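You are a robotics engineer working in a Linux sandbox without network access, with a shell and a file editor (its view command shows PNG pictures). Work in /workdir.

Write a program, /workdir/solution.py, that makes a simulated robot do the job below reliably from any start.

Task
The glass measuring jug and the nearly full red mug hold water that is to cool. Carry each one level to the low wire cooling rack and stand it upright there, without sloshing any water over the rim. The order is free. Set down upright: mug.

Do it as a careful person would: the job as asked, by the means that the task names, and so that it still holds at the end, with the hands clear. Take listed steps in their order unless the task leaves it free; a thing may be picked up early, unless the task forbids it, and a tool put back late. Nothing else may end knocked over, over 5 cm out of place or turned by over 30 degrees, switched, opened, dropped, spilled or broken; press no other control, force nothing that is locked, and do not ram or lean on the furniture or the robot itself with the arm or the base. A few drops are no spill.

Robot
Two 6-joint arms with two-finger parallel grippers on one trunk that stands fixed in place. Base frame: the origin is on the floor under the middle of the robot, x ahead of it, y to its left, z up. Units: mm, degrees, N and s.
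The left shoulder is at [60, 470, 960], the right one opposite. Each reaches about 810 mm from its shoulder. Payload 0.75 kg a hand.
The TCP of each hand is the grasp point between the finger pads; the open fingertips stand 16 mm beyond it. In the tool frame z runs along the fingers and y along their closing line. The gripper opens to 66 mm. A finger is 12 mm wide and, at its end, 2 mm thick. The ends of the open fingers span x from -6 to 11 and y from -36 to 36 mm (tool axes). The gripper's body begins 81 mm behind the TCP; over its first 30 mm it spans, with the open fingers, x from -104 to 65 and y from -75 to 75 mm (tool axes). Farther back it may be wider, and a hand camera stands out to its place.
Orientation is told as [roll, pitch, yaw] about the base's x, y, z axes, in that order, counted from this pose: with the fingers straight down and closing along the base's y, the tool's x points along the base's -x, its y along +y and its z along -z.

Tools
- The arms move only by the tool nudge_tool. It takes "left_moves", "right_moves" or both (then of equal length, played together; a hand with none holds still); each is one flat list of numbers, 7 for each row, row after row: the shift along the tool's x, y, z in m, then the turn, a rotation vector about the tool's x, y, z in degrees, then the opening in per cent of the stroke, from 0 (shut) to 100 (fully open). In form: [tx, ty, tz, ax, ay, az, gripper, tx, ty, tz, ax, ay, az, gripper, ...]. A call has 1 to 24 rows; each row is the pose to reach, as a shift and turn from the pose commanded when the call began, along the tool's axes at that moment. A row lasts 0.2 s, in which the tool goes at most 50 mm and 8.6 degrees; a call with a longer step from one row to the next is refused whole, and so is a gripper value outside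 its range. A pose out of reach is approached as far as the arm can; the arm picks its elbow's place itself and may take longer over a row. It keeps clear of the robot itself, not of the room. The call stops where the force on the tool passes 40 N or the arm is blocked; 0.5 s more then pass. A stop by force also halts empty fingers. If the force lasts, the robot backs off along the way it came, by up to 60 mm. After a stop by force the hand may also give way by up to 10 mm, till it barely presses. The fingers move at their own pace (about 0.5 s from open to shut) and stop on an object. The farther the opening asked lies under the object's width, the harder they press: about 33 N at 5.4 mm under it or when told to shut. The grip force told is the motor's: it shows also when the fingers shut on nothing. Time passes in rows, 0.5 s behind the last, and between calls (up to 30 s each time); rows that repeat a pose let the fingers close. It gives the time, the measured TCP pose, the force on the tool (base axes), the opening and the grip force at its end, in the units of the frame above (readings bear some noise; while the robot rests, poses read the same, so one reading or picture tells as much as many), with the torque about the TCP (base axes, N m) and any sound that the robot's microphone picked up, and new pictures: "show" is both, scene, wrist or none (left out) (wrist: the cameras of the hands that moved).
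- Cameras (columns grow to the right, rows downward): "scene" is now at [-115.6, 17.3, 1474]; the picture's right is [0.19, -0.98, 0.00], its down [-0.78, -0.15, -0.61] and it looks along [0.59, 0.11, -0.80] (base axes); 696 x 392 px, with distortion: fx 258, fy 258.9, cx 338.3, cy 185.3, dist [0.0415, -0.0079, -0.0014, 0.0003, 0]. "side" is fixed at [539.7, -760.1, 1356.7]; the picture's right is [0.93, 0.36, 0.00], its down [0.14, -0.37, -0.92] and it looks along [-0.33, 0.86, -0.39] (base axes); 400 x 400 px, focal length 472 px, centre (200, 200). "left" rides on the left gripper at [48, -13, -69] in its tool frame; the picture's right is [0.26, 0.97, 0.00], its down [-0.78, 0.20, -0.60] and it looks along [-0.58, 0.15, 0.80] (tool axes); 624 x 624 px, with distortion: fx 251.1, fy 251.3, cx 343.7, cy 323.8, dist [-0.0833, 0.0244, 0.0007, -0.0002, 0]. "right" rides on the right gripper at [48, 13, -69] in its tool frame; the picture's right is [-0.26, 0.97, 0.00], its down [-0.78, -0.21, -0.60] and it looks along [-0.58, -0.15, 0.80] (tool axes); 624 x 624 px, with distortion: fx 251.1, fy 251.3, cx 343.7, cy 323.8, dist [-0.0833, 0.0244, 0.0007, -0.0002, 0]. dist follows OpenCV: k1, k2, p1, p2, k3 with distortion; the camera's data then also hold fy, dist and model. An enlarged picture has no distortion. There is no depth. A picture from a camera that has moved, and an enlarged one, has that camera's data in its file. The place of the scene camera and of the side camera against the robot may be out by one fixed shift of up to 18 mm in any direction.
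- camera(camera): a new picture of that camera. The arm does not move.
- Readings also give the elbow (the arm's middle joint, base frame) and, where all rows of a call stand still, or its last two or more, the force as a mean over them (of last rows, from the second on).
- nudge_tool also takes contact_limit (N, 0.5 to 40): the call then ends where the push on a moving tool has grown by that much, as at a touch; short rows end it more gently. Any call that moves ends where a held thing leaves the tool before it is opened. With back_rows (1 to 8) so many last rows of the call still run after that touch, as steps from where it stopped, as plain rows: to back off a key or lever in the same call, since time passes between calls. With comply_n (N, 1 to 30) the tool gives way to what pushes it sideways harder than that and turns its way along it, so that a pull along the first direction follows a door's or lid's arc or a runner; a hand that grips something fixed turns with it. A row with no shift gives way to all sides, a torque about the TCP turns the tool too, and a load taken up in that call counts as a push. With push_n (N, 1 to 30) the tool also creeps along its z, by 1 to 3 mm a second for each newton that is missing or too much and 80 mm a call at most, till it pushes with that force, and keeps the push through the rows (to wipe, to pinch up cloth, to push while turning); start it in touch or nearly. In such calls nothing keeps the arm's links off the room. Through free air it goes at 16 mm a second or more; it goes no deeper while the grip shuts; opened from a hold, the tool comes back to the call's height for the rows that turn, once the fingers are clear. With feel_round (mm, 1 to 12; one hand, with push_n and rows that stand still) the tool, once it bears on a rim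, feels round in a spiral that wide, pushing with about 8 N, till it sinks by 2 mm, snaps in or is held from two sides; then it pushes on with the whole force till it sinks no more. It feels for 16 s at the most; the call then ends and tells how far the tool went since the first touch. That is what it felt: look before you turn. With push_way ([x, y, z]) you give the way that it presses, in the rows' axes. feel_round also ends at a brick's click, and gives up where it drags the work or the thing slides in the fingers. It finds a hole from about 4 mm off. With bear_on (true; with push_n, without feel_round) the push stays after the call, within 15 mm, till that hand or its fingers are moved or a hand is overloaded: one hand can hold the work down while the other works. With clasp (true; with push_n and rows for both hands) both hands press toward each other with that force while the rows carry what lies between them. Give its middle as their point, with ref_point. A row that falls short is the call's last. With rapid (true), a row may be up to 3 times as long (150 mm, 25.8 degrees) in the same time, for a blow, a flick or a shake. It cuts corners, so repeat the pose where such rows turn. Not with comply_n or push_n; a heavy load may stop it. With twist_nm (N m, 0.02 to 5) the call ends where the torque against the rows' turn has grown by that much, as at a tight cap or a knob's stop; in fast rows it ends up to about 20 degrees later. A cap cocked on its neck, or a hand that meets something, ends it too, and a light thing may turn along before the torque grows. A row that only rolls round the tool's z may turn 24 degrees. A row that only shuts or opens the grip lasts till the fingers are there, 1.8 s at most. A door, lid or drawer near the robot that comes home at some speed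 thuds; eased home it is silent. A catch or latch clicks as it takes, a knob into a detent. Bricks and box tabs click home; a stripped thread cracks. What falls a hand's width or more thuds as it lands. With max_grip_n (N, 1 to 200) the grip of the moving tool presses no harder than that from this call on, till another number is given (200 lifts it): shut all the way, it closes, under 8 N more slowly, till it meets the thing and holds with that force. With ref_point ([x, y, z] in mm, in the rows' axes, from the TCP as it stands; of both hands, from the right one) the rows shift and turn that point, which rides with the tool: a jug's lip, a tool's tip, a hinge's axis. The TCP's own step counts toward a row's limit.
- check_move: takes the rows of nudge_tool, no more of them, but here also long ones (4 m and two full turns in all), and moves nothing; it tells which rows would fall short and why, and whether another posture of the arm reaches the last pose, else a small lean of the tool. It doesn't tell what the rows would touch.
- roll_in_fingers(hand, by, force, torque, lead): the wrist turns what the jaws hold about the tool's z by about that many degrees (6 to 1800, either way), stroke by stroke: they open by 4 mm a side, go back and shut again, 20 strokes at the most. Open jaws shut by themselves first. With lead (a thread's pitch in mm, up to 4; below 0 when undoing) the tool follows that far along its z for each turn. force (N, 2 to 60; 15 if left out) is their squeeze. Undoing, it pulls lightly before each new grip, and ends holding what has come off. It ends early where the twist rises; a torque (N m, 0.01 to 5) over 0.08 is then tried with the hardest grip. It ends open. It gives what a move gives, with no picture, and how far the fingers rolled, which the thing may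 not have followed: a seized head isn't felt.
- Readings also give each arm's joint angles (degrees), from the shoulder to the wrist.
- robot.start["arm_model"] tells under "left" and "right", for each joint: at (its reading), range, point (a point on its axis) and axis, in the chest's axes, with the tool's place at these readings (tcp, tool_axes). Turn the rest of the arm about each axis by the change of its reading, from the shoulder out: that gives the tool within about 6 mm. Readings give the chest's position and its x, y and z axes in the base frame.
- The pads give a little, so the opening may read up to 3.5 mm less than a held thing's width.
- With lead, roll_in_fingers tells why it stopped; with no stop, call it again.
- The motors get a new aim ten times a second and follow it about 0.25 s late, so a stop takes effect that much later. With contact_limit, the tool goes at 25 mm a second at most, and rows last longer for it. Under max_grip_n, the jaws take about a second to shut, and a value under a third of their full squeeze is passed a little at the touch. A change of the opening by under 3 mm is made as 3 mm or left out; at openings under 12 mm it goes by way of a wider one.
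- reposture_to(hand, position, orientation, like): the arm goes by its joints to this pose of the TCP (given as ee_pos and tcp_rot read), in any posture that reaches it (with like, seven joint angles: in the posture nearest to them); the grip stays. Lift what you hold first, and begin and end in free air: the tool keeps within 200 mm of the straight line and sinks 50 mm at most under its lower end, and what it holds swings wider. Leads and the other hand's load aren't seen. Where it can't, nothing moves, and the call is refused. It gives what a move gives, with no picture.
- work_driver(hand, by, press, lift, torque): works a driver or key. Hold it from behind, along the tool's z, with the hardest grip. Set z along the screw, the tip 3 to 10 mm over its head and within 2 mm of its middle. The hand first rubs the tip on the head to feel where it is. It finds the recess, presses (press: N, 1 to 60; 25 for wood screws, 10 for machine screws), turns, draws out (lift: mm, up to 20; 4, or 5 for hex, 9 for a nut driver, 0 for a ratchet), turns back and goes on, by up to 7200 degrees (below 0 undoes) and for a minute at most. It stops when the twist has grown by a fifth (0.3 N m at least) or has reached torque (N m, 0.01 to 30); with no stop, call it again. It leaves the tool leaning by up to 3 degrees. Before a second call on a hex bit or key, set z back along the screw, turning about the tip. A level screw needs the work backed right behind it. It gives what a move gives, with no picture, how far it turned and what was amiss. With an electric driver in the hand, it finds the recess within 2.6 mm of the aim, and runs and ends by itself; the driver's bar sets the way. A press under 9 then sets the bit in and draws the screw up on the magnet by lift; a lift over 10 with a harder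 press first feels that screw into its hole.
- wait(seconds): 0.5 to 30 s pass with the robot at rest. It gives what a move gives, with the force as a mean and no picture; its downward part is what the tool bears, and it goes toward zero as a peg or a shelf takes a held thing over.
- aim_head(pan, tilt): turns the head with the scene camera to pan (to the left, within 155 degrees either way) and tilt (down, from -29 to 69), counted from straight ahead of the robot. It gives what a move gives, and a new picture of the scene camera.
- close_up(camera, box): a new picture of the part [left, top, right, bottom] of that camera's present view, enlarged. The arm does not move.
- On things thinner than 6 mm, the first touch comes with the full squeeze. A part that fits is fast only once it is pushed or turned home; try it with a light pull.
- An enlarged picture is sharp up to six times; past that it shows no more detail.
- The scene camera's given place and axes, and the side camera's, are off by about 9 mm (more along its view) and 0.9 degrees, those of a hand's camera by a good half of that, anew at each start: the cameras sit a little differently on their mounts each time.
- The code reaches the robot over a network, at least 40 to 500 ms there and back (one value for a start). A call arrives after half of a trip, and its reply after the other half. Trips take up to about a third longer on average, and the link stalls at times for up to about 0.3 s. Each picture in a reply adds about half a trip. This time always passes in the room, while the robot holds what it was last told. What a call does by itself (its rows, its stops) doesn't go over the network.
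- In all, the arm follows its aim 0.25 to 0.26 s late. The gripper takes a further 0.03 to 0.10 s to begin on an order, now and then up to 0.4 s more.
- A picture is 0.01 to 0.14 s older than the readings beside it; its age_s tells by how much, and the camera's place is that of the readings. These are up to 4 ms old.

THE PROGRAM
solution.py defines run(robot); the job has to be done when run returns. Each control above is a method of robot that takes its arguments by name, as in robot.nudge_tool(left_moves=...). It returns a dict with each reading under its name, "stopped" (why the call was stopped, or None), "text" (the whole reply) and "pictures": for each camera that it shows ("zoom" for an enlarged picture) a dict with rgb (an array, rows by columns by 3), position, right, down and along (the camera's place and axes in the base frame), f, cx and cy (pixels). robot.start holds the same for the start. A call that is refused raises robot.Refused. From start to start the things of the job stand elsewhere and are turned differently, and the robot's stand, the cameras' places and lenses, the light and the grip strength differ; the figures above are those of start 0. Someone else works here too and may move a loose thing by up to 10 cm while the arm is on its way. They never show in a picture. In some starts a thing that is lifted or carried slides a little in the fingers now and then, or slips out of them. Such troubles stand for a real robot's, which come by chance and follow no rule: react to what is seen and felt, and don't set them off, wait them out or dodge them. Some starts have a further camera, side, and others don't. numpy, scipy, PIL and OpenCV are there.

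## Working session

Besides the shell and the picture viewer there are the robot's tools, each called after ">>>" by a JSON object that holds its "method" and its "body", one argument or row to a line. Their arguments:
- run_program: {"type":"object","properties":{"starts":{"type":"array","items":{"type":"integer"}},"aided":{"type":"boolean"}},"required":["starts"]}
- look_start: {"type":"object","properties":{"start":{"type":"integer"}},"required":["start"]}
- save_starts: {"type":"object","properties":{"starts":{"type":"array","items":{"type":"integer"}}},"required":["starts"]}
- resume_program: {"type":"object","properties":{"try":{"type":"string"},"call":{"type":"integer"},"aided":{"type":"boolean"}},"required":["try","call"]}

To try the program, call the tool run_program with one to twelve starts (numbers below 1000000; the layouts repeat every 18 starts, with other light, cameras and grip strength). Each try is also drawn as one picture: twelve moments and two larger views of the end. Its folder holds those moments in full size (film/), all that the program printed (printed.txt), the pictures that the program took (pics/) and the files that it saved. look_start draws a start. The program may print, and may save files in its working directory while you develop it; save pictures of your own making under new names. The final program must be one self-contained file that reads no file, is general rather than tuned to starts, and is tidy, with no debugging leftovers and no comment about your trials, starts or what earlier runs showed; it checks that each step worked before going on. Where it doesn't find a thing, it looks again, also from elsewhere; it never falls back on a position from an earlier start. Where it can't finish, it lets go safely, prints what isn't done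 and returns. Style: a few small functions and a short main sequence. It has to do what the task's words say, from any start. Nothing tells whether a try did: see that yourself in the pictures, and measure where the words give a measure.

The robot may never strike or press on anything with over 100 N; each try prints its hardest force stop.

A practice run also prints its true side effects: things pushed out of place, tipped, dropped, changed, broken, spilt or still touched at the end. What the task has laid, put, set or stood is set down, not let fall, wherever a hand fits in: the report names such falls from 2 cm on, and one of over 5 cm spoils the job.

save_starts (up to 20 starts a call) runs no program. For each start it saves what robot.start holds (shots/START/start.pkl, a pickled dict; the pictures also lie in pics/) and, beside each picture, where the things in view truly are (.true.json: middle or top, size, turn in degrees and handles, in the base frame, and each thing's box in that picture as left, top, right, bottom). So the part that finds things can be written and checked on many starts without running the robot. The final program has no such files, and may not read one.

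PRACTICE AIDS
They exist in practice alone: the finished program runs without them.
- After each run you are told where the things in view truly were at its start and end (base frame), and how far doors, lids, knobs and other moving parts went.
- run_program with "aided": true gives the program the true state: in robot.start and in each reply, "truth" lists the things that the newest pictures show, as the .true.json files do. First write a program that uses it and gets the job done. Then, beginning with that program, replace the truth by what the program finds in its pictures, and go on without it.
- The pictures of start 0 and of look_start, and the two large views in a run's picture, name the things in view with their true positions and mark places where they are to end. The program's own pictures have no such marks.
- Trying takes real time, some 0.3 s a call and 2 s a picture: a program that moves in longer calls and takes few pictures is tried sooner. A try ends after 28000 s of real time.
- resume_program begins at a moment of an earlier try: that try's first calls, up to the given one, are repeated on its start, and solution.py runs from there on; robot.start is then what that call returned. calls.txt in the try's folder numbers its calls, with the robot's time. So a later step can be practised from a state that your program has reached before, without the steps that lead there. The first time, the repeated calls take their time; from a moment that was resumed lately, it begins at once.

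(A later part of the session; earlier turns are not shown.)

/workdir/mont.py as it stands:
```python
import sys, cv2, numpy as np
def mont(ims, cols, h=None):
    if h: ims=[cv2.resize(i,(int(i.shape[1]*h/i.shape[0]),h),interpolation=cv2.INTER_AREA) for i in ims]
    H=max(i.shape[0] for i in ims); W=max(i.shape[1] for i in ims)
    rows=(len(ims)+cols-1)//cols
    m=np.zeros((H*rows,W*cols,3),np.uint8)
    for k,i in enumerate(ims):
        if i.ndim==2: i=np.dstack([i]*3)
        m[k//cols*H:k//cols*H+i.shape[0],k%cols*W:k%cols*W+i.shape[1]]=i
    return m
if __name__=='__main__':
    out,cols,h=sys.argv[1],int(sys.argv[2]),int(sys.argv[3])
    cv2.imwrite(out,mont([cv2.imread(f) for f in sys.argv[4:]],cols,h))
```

```bash
cd /workdir && wc -l parts/core.py && cat parts/core.py | sed -n 1,420p
```

```text
660 parts/core.py
"""Carry the glass measuring jug and the red mug level to the cooling rack and stand them on it.

Each vessel is pinched by its wall, from above and clear of the water. Units are mm and degrees.
A pose is [x, y, z, yaw, roll, lean]; a vessel's "foot" is the middle of its underside.
"""
from typing import NamedTuple

import cv2
import numpy as np
from scipy.spatial.transform import Rotation

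COUNTER = 910.0
AREA_X, AREA_Y = (200, 840), (-750, 840)    # the part of the counter that is searched
RACK_HEIGHT = 18.0
RACK_HALF = np.array([200.0, 130.0])
RACK_CORNERS = np.c_[RACK_HALF * [[-1, -1], [1, -1], [1, 1], [-1, 1], [-1, -1]], [RACK_HEIGHT] * 5]
RACK_SAFE = np.array([105.0, 45.0])         # half size of the part well inside the rack's feet
WIRE_PITCH = 12.5
CLEARANCE = 12.0                            # between a carried vessel and the counter
CARRY_SPEED, CROSSING_SPEED = 60, 150       # the rack's edge, where a slip would tip the vessel, is crossed briskly
FIRM_GRIP = 8.0                             # in newtons
HELD_CONTRAST = 0.25                        # enough for a circle that the fingers partly hide
MAX_TRIES = 10
LINK = 303.0                                # the length of upper arm and of forearm
WRIST_TO_TCP, TCP_TO_TIP = 200.0, 16.0
FRICTION = np.array([0.8, 0.36])            # by which shoulder and elbow trail their command
EASY_STRETCH, FULL_STRETCH = 550.0, 585.0   # shoulder to wrist, with the elbow well bent and nearly straight
# Weights of log red, green and blue. Granite and grey are alike in ORANGE, the jug's print and grey in YELLOW.
BRIGHT, RED, ORANGE, YELLOW = (0.2, 0.3, 0.5), (1, -0.75, -0.25), (1, -1.7, 0.7), (-0.5, 1.85, -1.35)
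UP = np.array([0.0, 0.0, 1.0])
FINGERS_DOWN = np.diag([-1.0, 1.0, -1.0])
# A fingertip's outline as the hand camera sees it, in tool axes, y counted from its pad.
FINGER_OUTLINE = np.array([[-12.3, 2.6, -20], [-1, 0, 16], [8.8, 0, 16], [8.8, 1.8, 16], [14.6, 11.3, -10]])


class Trouble(Exception):
    """A step did not work out."""


# ---------------------------------------------------------------- geometry

def turn(yaw):
    return Rotation.from_euler("z", yaw, degrees=True).as_matrix()


def way(yaw):
    angle = np.radians(yaw)
    return np.stack([np.cos(angle), np.sin(angle), 0 * angle], -1)


def bearing(vector):
    return np.degrees(np.arctan2(vector[1], vector[0]))


def wrap(angle):
    return (angle + 180) % 360 - 180


def axes(pose):
    return Rotation.from_euler("ZXY", pose[3:], degrees=True).as_matrix() @ FINGERS_DOWN


def with_axes(pose, tool):
    """That pose with these tool axes, its angles changed as little as can be."""
    angles = Rotation.from_matrix(tool @ FINGERS_DOWN).as_euler("ZXY", degrees=True)
    return pose + np.r_[0, 0, 0, wrap(angles - pose[3:])]


def raised(pose, by):
    return pose + [0, 0, by, 0, 0, 0]


def eased(share):
    return (1 - np.cos(np.pi * np.minimum(share, 1))) / 2


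def polyline(corners, counts):
    return np.concatenate([np.linspace(a, b, n, endpoint=False) for a, b, n in zip(corners, corners[1:], counts)])


def arc(radius, height, first=0, last=360):
    return way(np.arange(first, last, 3.0)) * radius + UP * height


# ---------------------------------------------------------------- the things

class Vessel(NamedTuple):
    name: str
    height: float
    foot_radius: float
    circle: np.ndarray      # pale inside, redder outside: the mug's rim, the jug's water line
    marks: np.ndarray       # painted points that tell the turn, with the handle on the x axis
    wall_radius: float      # where the fingers pinch
    wall_slant: float       # the wall's taper plus what the pads give under the load
    depth: float            # of the fingertips under the rim
    headroom: float         # between its foot and the rack when it is carried over it


JUG_SCALES = np.concatenate([arc(46.6 + 0.138 * h, h, first, last) for first, last, heights in (
    (253, 327, (23, 37, 50, 62, 74)), (282, 297, (87,)), (103, 167, (25, 42, 57, 71)), (116, 142, (88,)))
    for h in heights])
MUG_GLAZE = np.concatenate([arc(37, h) for h in range(5, 95, 3)] + [
    arc(43 + r * np.cos(a), 53 + r * np.sin(a), -3, 4) for r in (28, 33) for a in np.arange(-1.5, 1.5, 0.1)])
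JUG = Vessel("jug", 111, 47, arc(47.8, 35.3), JUG_SCALES, 57.5, 11, 38, 17)
MUG = Vessel("mug", 95, 39, arc(37.5, 94.0), MUG_GLAZE, 37.0, 3, 17, 12)
VESSELS = (JUG, MUG)


class Spot(NamedTuple):
    """Where a thing stands and how it is turned."""
    foot: np.ndarray
    yaw: float


def outside_rack(rack, point):
    """The distance of a point from the rack's edge, negative over the rack."""
    beyond = np.abs((point - rack.foot) @ turn(rack.yaw))[:2] - RACK_HALF
    return np.linalg.norm(np.maximum(beyond, 0)) + min(beyond.max(), 0)


def stands_on(rack, vessel, spot):
    return bool(rack and spot) and outside_rack(rack, spot.foot) < -vessel.foot_radius - 15


# ---------------------------------------------------------------- pictures

def sample(image, pixels):
    flat = np.float32(pixels).reshape(-1, pixels.shape[-2], 2)
    return cv2.remap(image, flat, None, cv2.INTER_LINEAR).reshape(pixels.shape[:-1] + image.shape[2:])


def blur(image, sigma):
    return cv2.GaussianBlur(np.float32(image), (0, 0), sigma)


class View:
    """A picture with the camera that took it."""

    def __init__(self, pic):
        self.rgb = pic["rgb"]
        self.place = np.array(pic["position"], float)
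        self.axes = np.column_stack([pic["right"], pic["down"], pic["along"]])
        self.lens = np.array([[pic["f"], 0, pic["cx"]], [0, pic.get("fy", pic["f"]), pic["cy"]], [0, 0, 1.0]])
        self.dist = np.array(pic.get("dist", np.zeros(5)), float)

    def project(self, points):
        seen = (points - self.place) @ self.axes
        x, y = np.moveaxis(seen[..., :2] / np.maximum(seen[..., 2:], 1), -1, 0)
        k1, k2, p1, p2, k3 = self.dist
        r2 = np.minimum(x * x + y * y, 3)
        gain = 1 + r2 * (k1 + r2 * (k2 + r2 * k3)) + 2 * (p1 * y + p2 * x)
        return np.stack([x * gain + p2 * r2, y * gain + p1 * r2], -1) @ self.lens[:2, :2] + self.lens[:2, 2]

    def on_level(self, pixels, z):
        flat = cv2.undistortPoints(np.float64(pixels).reshape(-1, 1, 2), self.lens, self.dist)[:, 0]
        rays = np.c_[flat, np.ones(len(flat))] @ self.axes.T
        return self.place + rays * (z - self.place[2]) / rays[:, 2:]

    def tint(self, weights):
        return np.log(np.float32(self.rgb) + 8) @ np.float32(weights)


# ---------------------------------------------------------------- finding things from afar

def survey(robot, whole, span=AREA_Y, pieces=3):
    """The head's close-ups of the counter, joined and flattened into one view of 1 mm a pixel."""
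    x, y = np.mgrid[AREA_X[1]:AREA_X[0]:-1.0, span[1]:span[0]:-1.0]
    top, strips = COUNTER + RACK_HEIGHT, []
    for ground in np.array_split(np.dstack([x, y, np.full_like(x, top)]), pieces, axis=1):
        pixels = np.clip(whole.project(ground[::10, ::10]).reshape(-1, 2), 0, whole.rgb.shape[1::-1])
        close = whole
        if np.ptp(pixels, axis=0).min() > 30:
            box = [int(edge) for edge in (*pixels.min(0), *pixels.max(0))]
            close = View(robot.close_up(camera="scene", box=box)["pictures"]["zoom"])
        strips.append(sample(close.rgb, close.project(ground)))
    return View({"rgb": np.hstack(strips), "position": whole.place, "right": [0, -1, 0], "down": [-1, 0, 0],
                 "along": -UP, "f": whole.place[2] - top, "cx": span[1] - whole.place[1],
                 "cy": AREA_X[1] - whole.place[0]})


def wire_strength(flat):
    """How strongly each pixel shows the rack's evenly spaced wires, and the yaw across them."""
    fine = np.clip(flat.tint(BRIGHT) - blur(flat.tint(BRIGHT), 5), -0.4, 0.4)
    power = np.abs(np.fft.rfft2(fine, (2048, 2048)))
    waves = np.concatenate([way(np.arange(0, 180, 0.25))[:, :2] / (scale * WIRE_PITCH)
                            for scale in np.arange(0.93, 1.07, 0.004)])
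    wave = waves[np.prod([power[tuple(np.int32(np.rint(2048 * k * waves.T)))] for k in (1, 2)], 0).argmax()]
    phase = 2 * np.pi * np.tensordot(wave, np.indices(fine.shape), 1)
    wires = sum(k * np.hypot(blur(fine * np.cos(k * phase), 12), blur(fine * np.sin(k * phase), 12)) for k in (1, 2))
    return wires / np.median(wires[wires > 0.001]), bearing(wave)


def find_rack(flat, before):
    """The rectangle that the wires fill. The spot seen before is kept unless another fits clearly better."""
    wires, yaw = wire_strength(flat)
    corners = RACK_CORNERS @ turn(yaw).T
    shape = cv2.fillConvexPoly(np.zeros((481, 481)), np.int32(240.5 - corners[:, 1::-1]), 1)
    filled = cv2.filter2D(np.clip(wires - 1.3, 0, 1), -1, shape / shape.sum(), borderType=cv2.BORDER_CONSTANT)
    _, share, _, middle = cv2.minMaxLoc(filled)
    enough = sample(filled, flat.project(before.foot + [UP * RACK_HEIGHT]))[0] + 0.07 if before else 0.8
    if share < max(enough, 0.6):
        return before
    near = flat.on_level(middle, COUNTER + RACK_HEIGHT)[0] - UP * RACK_HEIGHT
    foot, _ = fit_outline(flat, -wires / 4, polyline(corners, (20, 13, 20, 13))[None], near, (30, 30, 0))
    return Spot(np.r_[foot[:2], COUNTER], yaw)


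def paint_mask(view, vessel):
    """Where the picture has the mug's red glaze or the jug's thin orange strokes."""
    orange = blur(view.tint(ORANGE), 1.2)
    glaze = np.clip(5 * (orange - 0.45), 0, 1)
    if vessel is MUG:
        return blur(glaze, 2)
    near_mug = cv2.dilate(cv2.erode(glaze, np.ones((25, 25))), np.ones((181, 181)))
    strokes = cv2.morphologyEx(orange, cv2.MORPH_TOPHAT, np.ones((35, 35)))
    lit = blur(view.rgb[..., 0], 1.2) > 0.6 * np.percentile(view.rgb[..., 0], 85)
    return blur(np.clip(7 * (strokes - 0.1), 0, 1) * lit * (1 - near_mug), 2)


def match_vessel(flat, paint, vessel, pixel, floor):
    """The spot near a pixel where the vessel's paint and its pale inside match best, and their likeness."""
    foot = flat.on_level(pixel, floor + 50)[0] - UP * 50
    corner = np.subtract(pixel, 130)

    def likeness(image, expected):
        window = cv2.getRectSubPix(image, (421, 421), pixel)
        return cv2.matchTemplate(window, blur(expected, 2), cv2.TM_CCOEFF_NORMED)

    inside = cv2.fillConvexPoly(np.zeros((261, 261)), np.int32(flat.project(foot + vessel.circle) - corner), 1)
    water = likeness(-blur(flat.tint(YELLOW), 3), inside) if vessel is JUG else 0
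    matches = []
    for yaw in range(0, 360, 8):
        painted = np.zeros_like(inside)
        column, row = np.int32(flat.project(foot + vessel.marks @ turn(yaw).T) - corner).clip(0, 260).T
        painted[row, column] = 1
        painted = cv2.dilate(painted, np.ones((5, 5))) * (1 - inside if vessel is MUG else 1)
        _, score, _, shift = cv2.minMaxLoc(likeness(paint, painted) + water / 2)
        matches.append((score, yaw, shift))
    score, yaw, shift = max(matches)
    return Spot(flat.on_level(np.add(pixel, shift) - 80, floor + 50)[0] - UP * 50, yaw), score


def find_vessel(flat, vessel, rack):
    """Match the upright vessel wherever much of its paint is seen; None if it is not there."""
    paint = paint_mask(flat, vessel)
    amount = blur(paint, 25)
    for _ in range(5):
        _, most, _, pixel = cv2.minMaxLoc(amount)
        cv2.circle(amount, pixel, 60, 0, -1)
        on_rack = bool(rack) and outside_rack(rack, flat.on_level(pixel, COUNTER + 60)[0]) < 0
        spot, likeness = match_vessel(flat, paint, vessel, pixel, COUNTER + on_rack * RACK_HEIGHT)
        if most > 0.02 and likeness > (0.6 if vessel is JUG else 0.88):
            return spot
    return None


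# ---------------------------------------------------------------- measuring with the hand camera

def best_on_grid(score, middle, half, step):
    ticks = [np.arange(-h, h + 1e-6, step) for h, _ in np.broadcast(half, middle)]
    grid = middle + np.stack(np.meshgrid(*ticks), -1).reshape(-1, len(middle))
    scores = np.concatenate([score(grid[i:i + 1000]) for i in range(0, len(grid), 1000)])
    return grid[scores.argmax()], scores.max()


def fit_outline(view, image, outlines, shift, reach):
    """Shift outlines in space till the image rises across them; gives the shift and the contrast (0 to 1)."""
    for half, step, width in ((reach, 2, 2.5), (3, 0.6, 1.5), (0.8, 0.2, 1)):
        smooth = blur(image, 0.7 * width)

        def contrast(shifts):
            line = view.project(outlines + shifts[:, None, None])
            across = np.gradient(line, axis=-2)[..., ::-1] * [-1, 1]
            across *= width / (np.linalg.norm(across, axis=-1, keepdims=True) + 1e-9)
            return np.tanh(sample(smooth, line + across) - sample(smooth, line - across)).mean((1, 2))

        shift, score = best_on_grid(contrast, shift, half, step)
    return shift, score


def find_foot(view, vessel, near, reach, least_contrast=0.5):
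    """The vessel's foot from its circle in a view from above, or None if it is not within reach of that place."""
    gain = 25 if vessel is JUG else 6
    foot, contrast = fit_outline(view, gain * view.tint(RED), vessel.circle[None], near, reach)
    return foot if contrast > least_contrast else None


def find_yaw(view, vessel, foot):
    """The vessel's turn in a view from above: that at which the most of its marks fall on paint."""
    paint = paint_mask(view, vessel)
    return max(range(0, 360, 4), key=lambda yaw: sample(paint, view.project(foot + vessel.marks @ turn(yaw).T)).sum())


def find_up(first, second):
    """The true vertical in the second view, from how the counter's grain shifts between two views."""
    sift = cv2.SIFT_create(contrastThreshold=0.02)
    (marks_a, looks_a), (marks_b, looks_b) = (sift.detectAndCompute(v.rgb, None) for v in (first, second))
    pairs = [m for m, rival in cv2.BFMatcher().knnMatch(looks_a, looks_b, k=2) if m.distance < 0.8 * rival.distance]
    a = first.on_level([marks_a[m.queryIdx].pt for m in pairs], COUNTER)
    b = second.on_level([marks_b[m.trainIdx].pt for m in pairs], COUNTER)
    grain = (np.linalg.norm(a - b, axis=1) < 25) & (np.linalg.norm((b - second.place)[:, :2], axis=1) < 300)
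    if grain.sum() < 60:
        raise Trouble("the hand camera sees too little of the counter")
    a, b = a[grain] - first.place, b[grain] - second.place
    plane, _ = cv2.findHomography(b[:, :2] / b[:, 2:], a[:, :2] / a[:, 2:], cv2.RANSAC, 0.002)
    return max((n.ravel() for n in cv2.decomposeHomographyMat(plane, np.eye(3))[3]), key=lambda n: n[2])


# ---------------------------------------------------------------- the arms

class Arm:
    """One arm with its hand camera. Moves are counted from the readings, which takes out the joints' sag."""

    def __init__(self, robot, side):
        self.robot, self.side, self.reply = robot, side, robot.start
        self.shoulder = np.add(robot.start["chest position"], robot.start["arm_model"][side]["point"][1])
        self.skew = np.eye(3)       # the hand's true tilt against its reading; it goes round with the arm
        self.mount = np.zeros(3)    # the camera's true place against the one that is told, in tool axes
        self.aim, self.lead, self.opening = np.zeros(6), np.zeros(2), 100
        self.aim = self.reading()

    def read(self, what):
        return np.array(self.reply[f"{self.side}_{what}"])

    def reading(self):
        tool = Rotation.from_euler("xyz", self.read("tcp_rot"), degrees=True).as_matrix() @ FINGERS_DOWN
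        return with_axes(np.r_[self.read("ee_pos"), self.aim[3:]], tool)

    def heading(self, point):
        return bearing(point[:3] - self.shoulder)

    def skew_at(self, pose):
        return turn(self.heading(pose)) @ self.skew @ turn(-self.heading(pose))

    def pose(self):
        reading = self.reading()
        return with_axes(reading, self.skew_at(reading) @ axes(reading))

    def as_read(self, pose):
        return with_axes(pose, self.skew_at(pose).T @ axes(pose))

    def wrist(self, pose):
        return pose[:3] - WRIST_TO_TCP * axes(pose)[:, 2]

    def stretch(self, pose):
        return np.linalg.norm(self.wrist(self.as_read(pose)) - self.shoulder)

    def joints(self, aim):
        """How far the upper arm is raised, and the forearm against it."""
        reach = self.wrist(aim) - self.shoulder
        bend = np.arccos(min(1, np.linalg.norm(reach) / (2 * LINK)))
        return np.degrees([np.arcsin(reach[2] / np.linalg.norm(reach)) + bend, -2 * bend])

    def holds(self):
        return self.opening == 0 and self.read("finger_gap") > 1.5

    def advance(self, aim):
        """The pose to command for this next aim: shoulder and elbow go ahead by what friction holds back."""
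        self.lead = np.clip(self.lead + 10 * (self.joints(aim) - self.joints(self.aim)), -FRICTION, FRICTION)
        self.aim = aim
        heading = self.heading(self.wrist(aim))
        upper_arm, at_shoulder, at_elbow = Rotation.from_rotvec(
            np.outer([self.joints(aim)[0], *self.lead], way(heading - 90)), degrees=True).as_matrix()
        elbow = upper_arm @ way(heading) * LINK
        tcp = self.shoulder + at_shoulder @ (elbow + at_elbow @ (aim[:3] - self.shoulder - elbow))
        return tcp, at_shoulder @ at_elbow @ axes(aim)

    def play(self, aims, openings):
        for i in range(0, len(aims), 24):
            origin, frame = self.advance(self.aim)
            rows = [[*(tcp - origin) @ frame / 1000, *Rotation.from_matrix(frame.T @ tool).as_rotvec(degrees=True), gap]
                    for (tcp, tool), gap in zip(map(self.advance, aims[i:i + 24]), openings[i:i + 24])]
            self.reply = self.robot.nudge_tool(**{f"{self.side}_moves": np.ravel(rows).tolist()})
            self.opening = rows[-1][-1]
            if self.reply["stopped"] or "out of reach" in self.reply["text"]:
                self.aim, self.lead = self.reading(), np.zeros(2)
                raise Trouble(self.reply["stopped"] or f"the {self.side} hand fell short")

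    def move(self, goal, speed=100):
        """Go to a pose, easing in and out. A load gains its height early; an empty hand spins about its length."""
        change = self.as_read(goal) - self.reading()
        seconds = max(np.linalg.norm(change[:3]) / speed, 4.2 * np.linalg.norm(change[3:]) / min(speed, 100))
        rows = np.arange(int(seconds / 0.2) + 3)
        ease = eased(rows / rows[-1])
        aims = self.aim + np.outer(ease, change)
        if self.holds():
            aims[:, 2] = self.aim[2] + change[2] * np.maximum(ease, eased(rows * speed / 225))
        else:
            spin = np.exp(1j * np.radians(aims[:, 3]))
            tilt = np.interp(ease, (0, 1), (aims[:, 4:] @ [1, 1j] * spin)[[0, -1]]) / spin
            aims[:, 4:] = np.c_[tilt.real, tilt.imag]
        self.play(aims[1:], [self.opening] * rows[-1])

    def settle(self, goal, within, speed=25):
        for _ in range(5):
            if np.abs(goal - self.pose()).max() > within:
                self.move(goal, speed)

    def fingers(self, *openings):
        self.play([self.aim] * len(openings), openings)

    def park(self):
        """Go up, then aside, out of the head's view of the counter."""
        if self.pose()[2] < COUNTER + 180:
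            rising = self.pose()
            rising[:3] -= 30 * way(self.heading(rising))
            self.move(raised(rising, COUNTER + 200 - rising[2]))
        self.opening = 100
        self.settle(np.array([300, 1.15 * self.shoulder[1], COUNTER + 265, 0, 0, -5]), 25, 100)

    def look(self):
        view = View(self.robot.camera(camera=self.side)["pictures"][self.side])
        pose, told = self.pose(), axes(self.reading())
        view.place = pose[:3] + axes(pose) @ (told.T @ (view.place - pose[:3]) + self.mount)
        view.axes = axes(pose) @ told.T @ view.axes
        return view

    def calibrate(self, views):
        """Find the camera's true place from the fingertips in these views, and the true tilt from the last two."""
        pose, tool = self.pose(), axes(self.pose())
```

```bash
cd /workdir && cat ed.py && cat parts/devlog.py && cat off.py && ls runs | tail -30
```

```text
s=open('parts/core.py').read()
def rep(a,b,n=1):
    global s
    assert a in s, a
    s=s.replace(a,b) if n==0 else s.replace(a,b,n)
def between(a,b,new):
    global s
    i=s.index(a); j=s.index(b,i) if b else len(s); s=s[:i]+new+s[j:]
def save():
    open('parts/core.py','w').write(s); compile(s,'core','exec')
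    open('solution.py','w').write(s+open('parts/devlog.py').read())


import pickle, sys, traceback
np.set_printoptions(precision=1, suppress=True, linewidth=220)
LOG = []
OUT = open('notes.txt', 'w')
def note(*a):
    print(*a, file=OUT, flush=True)
class Spy:
    def __init__(s, robot):
        s._r, s.start, s.Refused = robot, robot.start, robot.Refused
        s.truth = {}; s.see(robot.start)
    def see(s, r):
        for t in r.get('truth', []):
            if 'centre' in t: s.truth[t['name'].split()[-1]] = t
    def __getattr__(s, name):
        def call(**kw):
            r = getattr(s._r, name)(**kw)
            s.see(r)
            st = [f.name for f in traceback.extract_stack() if f.filename.endswith('solution.py') and f.name not in ('run', '_run', 'call', 'play')]
            LOG.append((name, st, kw, r))
            if name == 'nudge_tool':
                sd = 'left' if 'left_moves' in kw else 'right'
                t = s.truth.get('jug' if sd == 'left' else 'mug')
                note(f"#{len(LOG)} {r['time']:.0f}s", sd[0], '>'.join(st[-3:]), np.array(r[sd+'_ee_pos']), 'j', np.int32(r[sd+'_joint angles'])[[1,3,5,6]], f"|F| {np.linalg.norm(r[sd+'_contact_force']):.0f} Fz {r[sd+'_contact_force'][2]:.0f} gap", r[sd+'_finger_gap'], r['stopped'] or '', *((np.array(t['centre']), t['yaw'], 'tilt', t['tilt']) if t else ()))
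            return r
        return call
def spy(name, fmt):
    f = globals()[name]
    def call(*a, **k):
        r = f(*a, **k)
        note('   ', name, *fmt(r, *a))
        return r
    call.__name__ = name
    globals()[name] = call
spy('fit_outline', lambda r, v, im, o, near, reach: (r[0], 'd', r[0] - near, f'c {r[1]:.2f}'))
spy('find_rack', lambda r, f, b: (r, 'kept' if r is b else 'NEW') if r is not b else ('kept',))
spy('match_vessel', lambda r, f, p, v, *a: (v.name, r[0].foot, r[0].yaw, round(r[1], 2)))
spy('find_yaw', lambda r, *a: (r,))
spy('find_up', lambda r, *a: (np.degrees(r[:2]),))
spy('choose_grip', lambda r, arm, v, sp, goal: (r[0].side, 'lean', r[0].lean, 'yaw', round(r[1]), 'goal', goal, 'stretch', round(arm.stretch(r[0].pose(sp.foot, r[1]))), round(arm.stretch(r[0].pose(goal, r[0].easiest_yaw(arm, goal))))))
_run = run
def run(robot):
    try:
        _run(Spy(robot))
    finally:
        out = []
        for n, st, kw, r in LOG:
            r = dict(r); r['pictures'] = {c: {k: v for k, v in p.items() if k != 'rgb'} for c, p in r.get('pictures', {}).items()}
            out.append((n, st, kw, r))
        pickle.dump(out, open('log.pkl', 'wb'))

# ARMS
import sys, json, glob, pickle, time, os
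sys.path.insert(0,'parts')
from mont import mont
import numpy as np, cv2
np.set_printoptions(precision=1, suppress=True, linewidth=200)
def pic(f):
    p=json.load(open(f[:-4]+'.json')); p['rgb']=cv2.imread(f)[...,::-1].copy(); return p
def show(ims,cols,h=None,f='my/a.png'):
    cv2.imwrite(f,mont([i[...,::-1] if i.ndim==3 else i for i in ims],cols,h))
def thing(r, name):
    for t in r.get('truth', r.get('things',[])):
        if name in t['name'] and 'centre' in t: return t
def truth0(s,name): return thing(json.load(open(f'shots/{s%18}/pics/000_scene.true.json')),name)
038_start211
039_start211
040_start211
041_start211
042_start211
043_start211
044_start211
045_start204
046_start204
047_start204
048_start204
049_start204
050_start204
051_start204
052_start204
053_start204
054_start204
055_start204
056_start204
057_start204
058_start204
059_start306
059_start307
059_start308
059_start309
059_start310
059_start311
059_start312
059_start313
059_start314
```

```bash
cd /workdir && cat parts/core.py | sed -n 418,660p
```

```text
    def calibrate(self, views):
        """Find the camera's true place from the fingertips in these views, and the true tilt from the last two."""
        pose, tool = self.pose(), axes(self.pose())
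        edge = polyline(FINGER_OUTLINE, (24, 8, 2, 24)) + [0, self.read("finger_gap") / 2, 0]
        tips = pose[:3] + np.array([edge * [1, -1, 1], edge[::-1]]) @ tool.T
        brightness = 3 * np.mean([view.tint(BRIGHT) for view in views], axis=0)
        shift, contrast = fit_outline(views[-1], brightness, tips, np.zeros(3), 22)
        tilt = Rotation.align_vectors([UP], [find_up(*views[-2:]) @ turn(self.heading(pose))])[0]
        if contrast < 0.4 or tilt.magnitude() > np.radians(15):
            raise Trouble(f"the {self.side} hand camera could not be calibrated")
        self.mount = self.mount - tool.T @ shift
        self.skew = tilt.as_matrix() @ self.skew


# ---------------------------------------------------------------- planning

class Grip(NamedTuple):
    vessel: Vessel
    side: int       # 1 if the vessel lies toward the tool's +y, else -1
    lean: float

    def pose(self, foot, yaw):
        """The hand's pose when it pinches the wall of the vessel standing at that foot."""
        vessel, lean = self.vessel, np.radians(self.lean)
        ahead = 6 - (vessel.depth - TCP_TO_TIP) * np.sin(lean)
        height = vessel.height - vessel.depth + TCP_TO_TIP * np.cos(lean)
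        tcp = foot + turn(yaw) @ [ahead, -self.side * vessel.wall_radius, height]
        return np.r_[tcp, yaw, self.side * vessel.wall_slant, self.lean]

    def yaws(self, arm, foot):
        """The hand's yaws that take the wall on the shoulder's side, with the camera over the vessel."""
        return arm.heading(foot) - self.side * np.arange(80, 151, 5)

    def easiest_yaw(self, arm, foot):
        return min(self.yaws(arm, foot), key=lambda yaw: arm.stretch(self.pose(foot, yaw)))


def choose_goal(arm, rack, other):
    """The safe place on the rack nearest to the shoulder that leaves room for the other vessel's handle."""
    def cost(foot):
        crowding = max(0, 200 - np.linalg.norm((foot - other.foot)[:2])) if other else 0
        return np.linalg.norm(foot - arm.shoulder) + 10 * crowding

    steps = np.linspace(-1, 1, 11)
    places = (rack.foot + turn(rack.yaw) @ [*RACK_SAFE * (a, b), RACK_HEIGHT] for a in steps for b in steps)
    return min(places, key=cost)


def choose_grip(arm, vessel, spot, goal):
    """A grip and its yaw: away from handle and spout, and leaning no more than the reach demands."""
    options = []
    for grip in (Grip(vessel, side, lean) for side in (1, -1) for lean in range(8, 41, 4)):
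        last_yaw = grip.easiest_yaw(arm, goal)
        last_stretch = arm.stretch(raised(grip.pose(goal, last_yaw), 30))
        for yaw in grip.yaws(arm, spot.foot):
            stretch = max(last_stretch, arm.stretch(raised(grip.pose(spot.foot, yaw), 40)))
            toward_handle = abs(wrap(2 * (yaw - spot.yaw))) / 2
            cost = 5 * max(0, stretch - EASY_STRETCH) + 2 * max(0, toward_handle - 20) + grip.lean
            options.append((cost + 0.05 * abs(yaw - last_yaw), yaw, grip))
    _, yaw, grip = min(options, key=lambda option: option[0])
    return grip, yaw


# ---------------------------------------------------------------- the steps

def sight(view, vessel, near, reach, least_contrast=0.5):
    foot = find_foot(view, vessel, near, reach, least_contrast)
    if foot is None:
        raise Trouble(f"the {vessel.name} is not where it was seen")
    return foot


def look_down(arm, grip, foot, yaw, back, height):
    """The view with the hand camera about over the vessel, the hand rolled outward as the reach demands."""
    place = foot + turn(yaw) @ [back, -10 * grip.side, grip.vessel.height + height]
    poses = (np.r_[place, yaw, grip.side * roll, 22] for roll in range(4, 41, 4))
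    arm.move(min(poses, key=lambda pose: max(arm.stretch(pose), EASY_STRETCH)))
    return arm.look()


def search(arm, vessel):
    """Look for the vessel from above, over that arm's half of the counter. The mug's rim could pass for the jug."""
    side = np.sign(arm.shoulder[1])
    for x, y in ((350, 480), (490, 480), (490, 320), (350, 320), (350, 160), (490, 160)):
        below = np.array([x, side * y, COUNTER + RACK_HEIGHT / 2])
        view = look_down(arm, Grip(JUG, -side, 0), below, arm.heading(below) + side * 110, 40, 135)
        foot = find_foot(view, vessel, below, (100, 100, 14), 0.67)
        if foot is not None and (vessel is MUG or find_foot(view, MUG, foot, 40, 0.67) is None):
            return Spot(foot, find_yaw(view, vessel, foot))
    return None


def find_things(robot, arms, rack, left_at):
    """The rack's spot and the vessels' spots by name. Each counts as where the hand left it unless seen elsewhere."""
    spots = dict(left_at)
    for pan in (2, 22, -18):
        flat = survey(robot, View(robot.aim_head(pan=pan, tilt=46)["pictures"]["scene"]))
        rack = find_rack(flat, rack)
        for vessel in VESSELS:
            known, seen = spots[vessel.name], find_vessel(flat, vessel, rack)
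            if not known or (seen and np.linalg.norm(seen.foot - known.foot) > 70):
                spots[vessel.name] = seen
        if rack and all(spots.values()):
            return rack, spots
    for arm in arms:
        for vessel in VESSELS:
            spots[vessel.name] = spots[vessel.name] or attempt(search, arm, vessel)
        attempt(Arm.park, arm)
    return rack, spots


def inspect(arm, vessel, spot, goal):
    """Look at the vessel from above, choose the grip and calibrate the hand in the posture for it."""
    parked = arm.look()
    grip, yaw = choose_grip(arm, vessel, spot, goal)
    view = look_down(arm, grip, spot.foot, yaw, 40, 135)
    foot = sight(view, vessel, spot.foot, (80, 80, 16))
    grip, yaw = choose_grip(arm, vessel, Spot(foot, find_yaw(view, vessel, foot)), goal)
    arm.calibrate([parked, look_down(arm, grip, foot, yaw, 70, 115), look_down(arm, grip, foot, yaw, 15, 60)])
    return grip, sight(arm.look(), vessel, foot, (50, 50, 30)), yaw


def pinch(arm, grip, foot, yaw):
    """Come down astride the wall by sight and close gently; gives the vessel's foot."""
    for height in (grip.vessel.depth + 20, grip.vessel.depth - 6):
        arm.settle(raised(grip.pose(foot, yaw), height), 6, 50)
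        foot = sight(arm.look(), grip.vessel, foot, 12)
    arm.settle(grip.pose(foot, yaw), 1.2)
    if np.abs(arm.pose() - grip.pose(foot, yaw)).max() > 5:
        raise Trouble(f"the fingers did not get astride the {grip.vessel.name}'s wall")
    arm.fingers(45, 40, 35, 30, 25, 20, 15, 10, 0, 0)
    if not 2 < arm.read("finger_gap") < 11:
        raise Trouble(f"the fingers did not close on the {grip.vessel.name}'s wall")
    return sight(arm.look(), grip.vessel, foot, 8, HELD_CONTRAST)


def check_hold(arm, vessel, foot):
    """How far the held vessel has sunk in the fingers, if its foot would else be at that place."""
    if not arm.holds():
        raise Trouble(f"the {vessel.name} left the fingers")
    sunk = max(0, foot[2] - sight(arm.look(), vessel, foot - 10 * UP, (12, 12, 16), HELD_CONTRAST)[2])
    if sunk > 4 + vessel.depth / 5:
        raise Trouble(f"the {vessel.name} slid {sunk:.0f} mm in the fingers")
    return sunk


def track_rack(robot, head, rack):
    return find_rack(survey(robot, head, round(rack.foot[1]) + np.array([-400, 400]), 1), rack)


def carry_leg(arm, goal, speed):
    """Move the load to that pose. If stopped with a firm hold, go back, so as not to put it across the rack's edge."""
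    start = arm.pose()
    try:
        arm.move(goal, speed)
    except Trouble:
        if arm.holds() and arm.read("grasp_force") > FIRM_GRIP:
            arm.move(raised(start, goal[2] - start[2]), CARRY_SPEED)
        raise


def carry(arm, head, grip, foot, yaw, rack, other):
    """Bring the vessel level and low to the rack's edge, then up and over it, watching it and the rack."""
    rack_top = foot[2] + (RACK_HEIGHT if outside_rack(rack, foot) > 0 else 0)
    seat = arm.pose() - grip.pose(foot, yaw)
    foot = foot + CLEARANCE * UP
    arm.settle(grip.pose(foot, yaw) + seat, 4)
    for _ in range(20):
        rack = track_rack(arm.robot, head, rack)
        goal = np.r_[choose_goal(arm, rack, other)[:2], rack_top + grip.vessel.headroom]
        last_yaw, left = grip.easiest_yaw(arm, goal), np.linalg.norm(goal - foot)
        if left < 1:
            return
        if arm.stretch(grip.pose(goal, last_yaw)) > FULL_STRETCH:
            raise Trouble(f"the rack is out of reach with this grip on the {grip.vessel.name}")
        sunk = check_hold(arm, grip.vessel, foot + (arm.pose() - grip.pose(foot, yaw) - seat)[:3])
        room = outside_rack(rack, foot) - grip.vessel.foot_radius - 35
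        if room < 15:
            foot, speed = goal, CROSSING_SPEED
        else:
            foot, speed = foot + min(room, 80) / left * (goal - foot) * [1, 1, 0], CARRY_SPEED
        yaw = min(grip.yaws(arm, foot), key=lambda option: abs(option - last_yaw))
        carry_leg(arm, raised(grip.pose(foot, yaw) + seat, sunk), speed)
    raise Trouble(f"the {grip.vessel.name} did not get to the rack")


def set_down(arm):
    """Lower in small steps till the vessel bears on what is under it and the hand no longer follows, then ease off."""
    pose = arm.pose()
    heights = [pose[2]]
    while arm.holds() and (len(heights) < 4 or heights[-4] - heights[-1] > 2):
        arm.move(raised(pose, heights[-1] - 3 - pose[2]), 15)
        heights.append(arm.pose()[2])
    arm.move(raised(arm.pose(), 1))


def let_go(arm, vessel):
    """Stand the vessel down, open slowly and draw the fingers straight up; gives its spot if it is seen upright."""
    if arm.holds():
        attempt(set_down, arm)
        arm.fingers(15, 20, 25, 30, 40, 50)
    clear = COUNTER + RACK_HEIGHT + vessel.height + 32
    if arm.pose()[2] < clear:
        arm.settle(raised(arm.pose(), clear - arm.pose()[2]), 6, 40)
    view = arm.look()
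    foot = find_foot(view, vessel, np.r_[arm.pose()[:2], COUNTER + 10], (70, 70, 20))
    return None if foot is None else Spot(foot, find_yaw(view, vessel, foot))


def transfer(arm, vessel, spot, rack, other):
    head = View(arm.robot.camera(camera="scene")["pictures"]["scene"])
    grip, foot, yaw = inspect(arm, vessel, spot, choose_goal(arm, rack, other))
    carry(arm, head, grip, pinch(arm, grip, foot, yaw), yaw, rack, other)


def attempt(step, arm, *args):
    """What the step gives, or None after telling what went wrong in it."""
    try:
        return step(arm, *args)
    except (Trouble, arm.robot.Refused, cv2.error) as trouble:
        print(f"{step.__name__}: {trouble}")
        return None


def run(robot):
    arms, rack = [Arm(robot, "left"), Arm(robot, "right")], None
    left_at = {vessel.name: None for vessel in VESSELS}
    tries = dict.fromkeys(left_at, 0)
    while True:
        for arm in arms:
            attempt(Arm.park, arm)
        rack, spots = find_things(robot, arms, rack, left_at)
        waiting = [vessel for vessel in VESSELS if not stands_on(rack, vessel, spots[vessel.name])]
        vessel = next((vessel for vessel in waiting if spots[vessel.name] and tries[vessel.name] < MAX_TRIES), None)
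        if not (vessel and rack):
            break
        tries[vessel.name] += 1
        spot = spots.pop(vessel.name)
        arm = min(arms, key=lambda arm: np.linalg.norm(spot.foot - arm.shoulder))
        attempt(transfer, arm, vessel, spot, rack, *spots.values())
        left_at[vessel.name] = attempt(let_go, arm, vessel)
    for vessel in waiting:
        print(f"Not done: the {vessel.name} is not seen standing on the rack.")
```

```bash
cd /workdir && ls runs/059_start314/pics | grep -v json | tr '\n' ' ' ; sed -n 60,140p runs/059_start314/notes.txt | cut -c1-220
```

```text
000_left.png 000_right.png 000_scene.png 000_side.png 004_scene.png 005_zoom.png 006_zoom.png 007_zoom.png 008_scene.png 009_left.png 012_left.png 014_left.png 017_left.png 018_left.png 021_left.png 023_left.png 030_left.png 033_zoom.png 034_left.png 037_zoom.png 038_left.png 041_zoom.png 057_left.png 061_scene.png 062_zoom.png 063_zoom.png 064_zoom.png 065_scene.png 066_right.png 069_right.png 071_right.png 074_right.png 075_right.png 077_right.png 080_right.png 085_right.png 089_scene.png 090_zoom.png 091_zoom.png 092_zoom.png 093_scene.png 094_right.png 096_right.png 099_right.png 101_right.png 102_right.png 105_right.png 107_right.png 114_right.png 118_scene.png 119_zoom.png 120_zoom.png 121_zoom.png 122_scene.png 123_right.png 125_right.png 128_right.png 130_right.png 131_right.png 133_right.png 136_right.png 142_right.png 146_scene.png 147_zoom.png 148_zoom.png 149_zoom.png 150_scene.png 151_right.png 153_right.png 155_right.png 158_right.png 159_right.png 161_right.png 163_right.png 169_right.png 171_zoom.png 172_right.png 185_right.png 189_scene.png 190_zoom.png 191_zoom.png 192_zoom.png 193_scene.png 194_right.png 196_right.png 198_right.png 200_right.png 201_right.png 204_right.png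 206_right.png 209_right.png 211_zoom.png 212_right.png 220_right.png 223_scene.png 224_zoom.png 225_zoom.png 226_zoom.png 227_scene.png 228_right.png 230_right.png 232_right.png 234_right.png 235_right.png 237_right.png 240_right.png 244_right.png 247_scene.png 248_zoom.png 249_zoom.png 250_zoom.png 251_scene.png 252_right.png 255_right.png 260_right.png 262_right.png 263_right.png 265_right.png 267_right.png 271_right.png 275_scene.png 276_zoom.png 277_zoom.png 278_zoom.png 279_scene.png 280_right.png 282_right.png 284_right.png 286_right.png 287_right.png 289_right.png 291_right.png 296_right.png 298_zoom.png 299_right.png 301_zoom.png 312_right.png 315_scene.png 316_zoom.png 317_zoom.png 318_zoom.png #59 100s r inspect>look_down>move [ 507.7 -260.3 1066.6] j [19 65 85 93] |F| 7 Fz 6 gap 66.0  [ 511. -264.  957.] -92.0 tilt 0
    fit_outline [  0.2   0.2 -16.4] d [  0.2   0.2 -16.4] c 0.47
    find_up [ 0.3 -1. ]
    fit_outline [ 513.4 -244.2  928.2] d [-0.6 -0.8 16.4] c 0.97
#62 105s r pinch>settle>move [ 479.5 -257.8 1057.3] j [ 19  64  91 102] |F| 10 Fz -8 gap 66.0  [ 511. -264.  957.] -92.0 tilt 0
    fit_outline [ 514.2 -242.6  926.8] d [ 0.8  1.6 -1.4] c 0.85
#64 108s r pinch>settle>move [ 478.4 -254.8 1030.4] j [ 19  70  86 102] |F| 22 Fz 6 gap 66.0  [ 511. -264.  957.] -92.0 tilt 0
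    fit_outline [ 513.6 -242.2  926.4] d [-0.6  0.4 -0.4] c 0.80
#66 110s r pinch>settle>move [ 477.4 -255.  1020.8] j [ 18  72  84 101] |F| 22 Fz 5 gap 66.0  [ 511. -264.  957.] -92.0 tilt 0
#67 113s r transfer>pinch>fingers [ 477.2 -254.3 1022.5] j [ 18  72  84 101] |F| 16 Fz 3 gap 0.0  [ 516. -264.  957.] -87.0 tilt 0
#68 115s r let_go>settle>move [ 478.2 -253.8 1055.8] j [ 18  65  90 101] |F| 22 Fz -10 gap 0.0  [ 516. -264.  957.] -87.0 tilt 0
    fit_outline [ 517.6 -242.4  926.6] d [39.4 11.4  6.6] c 0.65
    find_yaw 64
#70 119s r attempt>park>move [ 452.3 -267.7 1107.9] j [ 14  62  98 102] |F| 9 Fz -8 gap 0.0  [ 516. -264.  957.] -87.0 tilt 0
#71 124s r park>settle>move [ 297.9 -543.5 1177.3] j [-19  87 107 -19] |F| 6 Fz -5 gap 65.7  [ 516. -264.  957.] -87.0 tilt 0
    find_rack kept
    match_vessel jug [304.6  92.3 928. ] 240 0.8
    match_vessel mug [ 485.1 -246.8  910. ] 272 0.96
    choose_grip 1 lean 8 yaw -99 goal [391.1 -93.3 928. ] stretch 521 513
#78 135s r inspect>look_down>move [ 504.5 -281.7 1156.3] j [ 12  59  86 114] |F| 21 Fz -12 gap 65.7  [ 516. -264.  957.] -87.0 tilt 0
    fit_outline [ 517.2 -244.6  928.4] d [-0.4 -2.2  1.8] c 0.95
    find_yaw 272
    choose_grip 1 lean 8 yaw -79 goal [391.1 -93.3 928. ] stretch 524 513
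#80 139s r inspect>look_down>move [ 519.7 -312.8 1138.3] j [13 63 84 86] |F| 9 Fz 8 gap 65.7  [ 516. -264.  957.] -87.0 tilt 0
#82 141s r inspect>look_down>move [ 510.  -262.4 1083.6] j [17 65 83 92] |F| 4 Fz 3 gap 65.7  [ 516. -264.  957.] -87.0 tilt 0
    fit_outline [-0.4 -0.2 -2.2] d [-0.4 -0.2 -2.2] c 0.49
    find_up [ 0.2 -0.3]
    fit_outline [ 517.  -244.8  930.4] d [-0.2 -0.2  2. ] c 0.96
#85 147s r pinch>settle>move [ 483.1 -256.4 1062.3] j [ 19  63  91 102] |F| 16 Fz -6 gap 65.7  [ 516. -264.  957.] -87.0 tilt 0
    fit_outline [ 518.6 -242.   929.2] d [ 1.6  2.8 -1.2] c 0.85
#87 149s r pinch>settle>move [ 481.7 -255.3 1033.1] j [ 20  68  87 102] |F| 8 Fz 6 gap 65.7  [ 516. -264.  957.] -87.0 tilt 0
    fit_outline [ 518.6 -241.8  928.8] d [ 0.   0.2 -0.4] c 0.80
#89 151s r pinch>settle>move [ 483.5 -254.5 1025.1] j [ 20  69  85 101] |F| 11 Fz 4 gap 65.7  [ 516. -264.  957.] -87.0 tilt 0
#90 153s r pinch>settle>move [ 483.5 -254.6 1018.9] j [ 20  71  84 101] |F| 20 Fz 5 gap 65.7  [ 516. -264.  957.] -87.0 tilt 0
#91 154s r pinch>settle>move [ 484.2 -254.  1022.7] j [ 19  70  84 101] |F| 8 Fz -7 gap 65.7  [ 516. -264.  957.] -87.0 tilt 0
#92 157s r transfer>pinch>fingers [ 484.5 -254.1 1024.4] j [ 19  70  84 101] |F| 9 Fz -1 gap 0.0  [ 516. -264.  957.] -87.0 tilt 0
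#93 159s r let_go>settle>move [ 484.8 -253.7 1054.8] j [ 20  64  90 102] |F| 22 Fz -10 gap 0.0  [ 516. -264.  957.] -87.0 tilt 0
    fit_outline [ 518.2 -241.7  929. ] d [33.4 12.   9. ] c 0.65
    find_yaw 68
#95 163s r attempt>park>move [ 459.6 -267.8 1107.4] j [ 15  60  99 103] |F| 9 Fz -8 gap 0.0  [ 516. -264.  957.] -87.0 tilt 0
#96 167s r park>settle>move [ 296.9 -543.3 1178.7] j [-19  87 107 -18] |F| 5 Fz -4 gap 65.8  [ 516. -264.  957.] -87.0 tilt 0
    find_rack kept
    match_vessel jug [304.6  92.3 928. ] 240 0.8
    match_vessel mug [ 485.1 -246.8  910. ] 272 0.96
    choose_grip 1 lean 8 yaw -94 goal [391.1 -93.3 928. ] stretch 523 513
#103 178s r inspect>look_down>move [ 508.2 -281.6 1157.9] j [ 11  61  83 107] |F| 10 Fz -4 gap 65.8  [ 516. -264.  957.] -87.0 tilt 0
    fit_outline [ 517.  -244.5  928.8] d [-1.2 -2.8 -0.2] c 0.91
    find_yaw 272
    choose_grip 1 lean 8 yaw -79 goal [391.1 -93.3 928. ] stretch 524 513
#105 182s r inspect>look_down>move [ 520.6 -312.4 1137.6] j [13 62 84 86] |F| 4 Fz 4 gap 65.8  [ 516. -264.  957.] -87.0 tilt 0
#107 185s r inspect>look_down>move [ 508.9 -263.1 1084.9] j [17 65 83 92] |F| 8 Fz 7 gap 65.8  [ 516. -264.  957.] -87.0 tilt 0
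    fit_outline [0.2 0.6 0.2] d [0.2 0.6 0.2] c 0.44
    find_up [-0.1  0.5]
    fit_outline [ 516.8 -245.1  930. ] d [-0.2 -0.6  1.2] c 0.96
#110 190s r pinch>settle>move [ 483.3 -255.6 1062.3] j [ 20  62  92 102] |F| 6 Fz -1 gap 65.8  [ 516. -264.  957.] -87.0 tilt 0
    fit_outline [ 518.2 -242.1  929. ] d [ 1.4  3.  -1. ] c 0.85
#112 193s r pinch>settle>move [ 482.  -256.1 1031.3] j [ 20  68  87 102] |F| 21 Fz 6 gap 65.8  [ 516. -264.  957.] -87.0 tilt 0
    fit_outline [ 518.2 -242.1  928.8] d [ 0.   0.  -0.2] c 0.80
#114 195s r pinch>settle>move [ 482.5 -255.3 1021.3] j [ 20  70  85 102] |F| 22 Fz 5 gap 65.8  [ 516. -264.  957.] -87.0 tilt 0
#115 196s r pinch>settle>move [ 482.6 -253.8 1021.1] j [ 20  70  84 101] |F| 13 Fz 2 gap 65.8  [ 516. -264.  957.] -87.0 tilt 0
#116 197s r pinch>settle>move [ 483.3 -253.9 1023.8] j [ 19  70  85 101] |F| 8 Fz -3 gap 65.8  [ 516. -264.  957.] -87.0 tilt 0
#117 200s r transfer>pinch>fingers [ 484.1 -254.1 1026.2] j [ 19  70  84 101] |F| 10 Fz -0 gap 0.0  [ 516. -264.  957.] -87.0 tilt 0
#118 202s r let_go>settle>move [ 483.4 -254.1 1055.8] j [ 19  64  90 101] |F| 22 Fz -10 gap 0.0  [ 516. -264.  957.] -87.0 tilt 0
    fit_outline [ 518.4 -241.5  928.6] d [35.  12.6  8.6] c 0.65
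    find_yaw 68
#120 206s r attempt>park>move [ 457.5 -267.3 1105.6] j [ 15  61  98 102] |F| 9 Fz -9 gap 0.0  [ 516. -264.  957.] -87.0 tilt 0
#121 211s r park>settle>move [ 298.5 -543.9 1179.7] j [-19  86 108 -19] |F| 9 Fz -9 gap 65.8  [ 516. -264.  957.] -87.0 tilt 0
    find_rack kept
    match_vessel jug [304.6  92.3 928. ] 240 0.8
    match_vessel mug [ 485.1 -246.8  910. ] 272 0.96
    choose_grip 1 lean 8 yaw -93 goal [391.1 -93.3 928. ] stretch 524 514
#128 222s r inspect>look_down>move [ 507.7 -281.9 1157.2] j [ 11  60  83 107] |F| 21 Fz -12 gap 65.8  [ 516. -264.  957.] -87.0 tilt 0
    fit_outline [ 516.  -243.7  930.4] d [-2.4 -2.2  1.8] c 0.93
    find_yaw 272
    choose_grip 1 lean 8 yaw -79 goal [391.1 -93.3 928. ] stretch 525 514
#130 226s r inspect>look_down>move [ 519.1 -311.4 1137. ] j [13 62 85 86] |F| 12 Fz -6 gap 65.8  [ 516. -264.  957.] -87.0 tilt 0
#132 228s r inspect>look_down>move [ 509.  -262.2 1090.2] j [17 64 84 92] |F| 8 Fz 7 gap 65.8  [ 516. -264.  957.] -87.0 tilt 0
    fit_outline [0.4 0.  1.6] d [0.4 0.  1.6] c 0.46
    find_up [ 0.  -0.6]
    fit_outline [ 516.  -245.9  929. ] d [ 0.  -2.2 -1.4] c 0.96
#135 234s r pinch>settle>move [ 481.8 -258.  1060. ] j [ 19  63  91 101] |F| 20 Fz -9 gap 65.8  [ 516. -264.  957.] -87.0 tilt 0
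```

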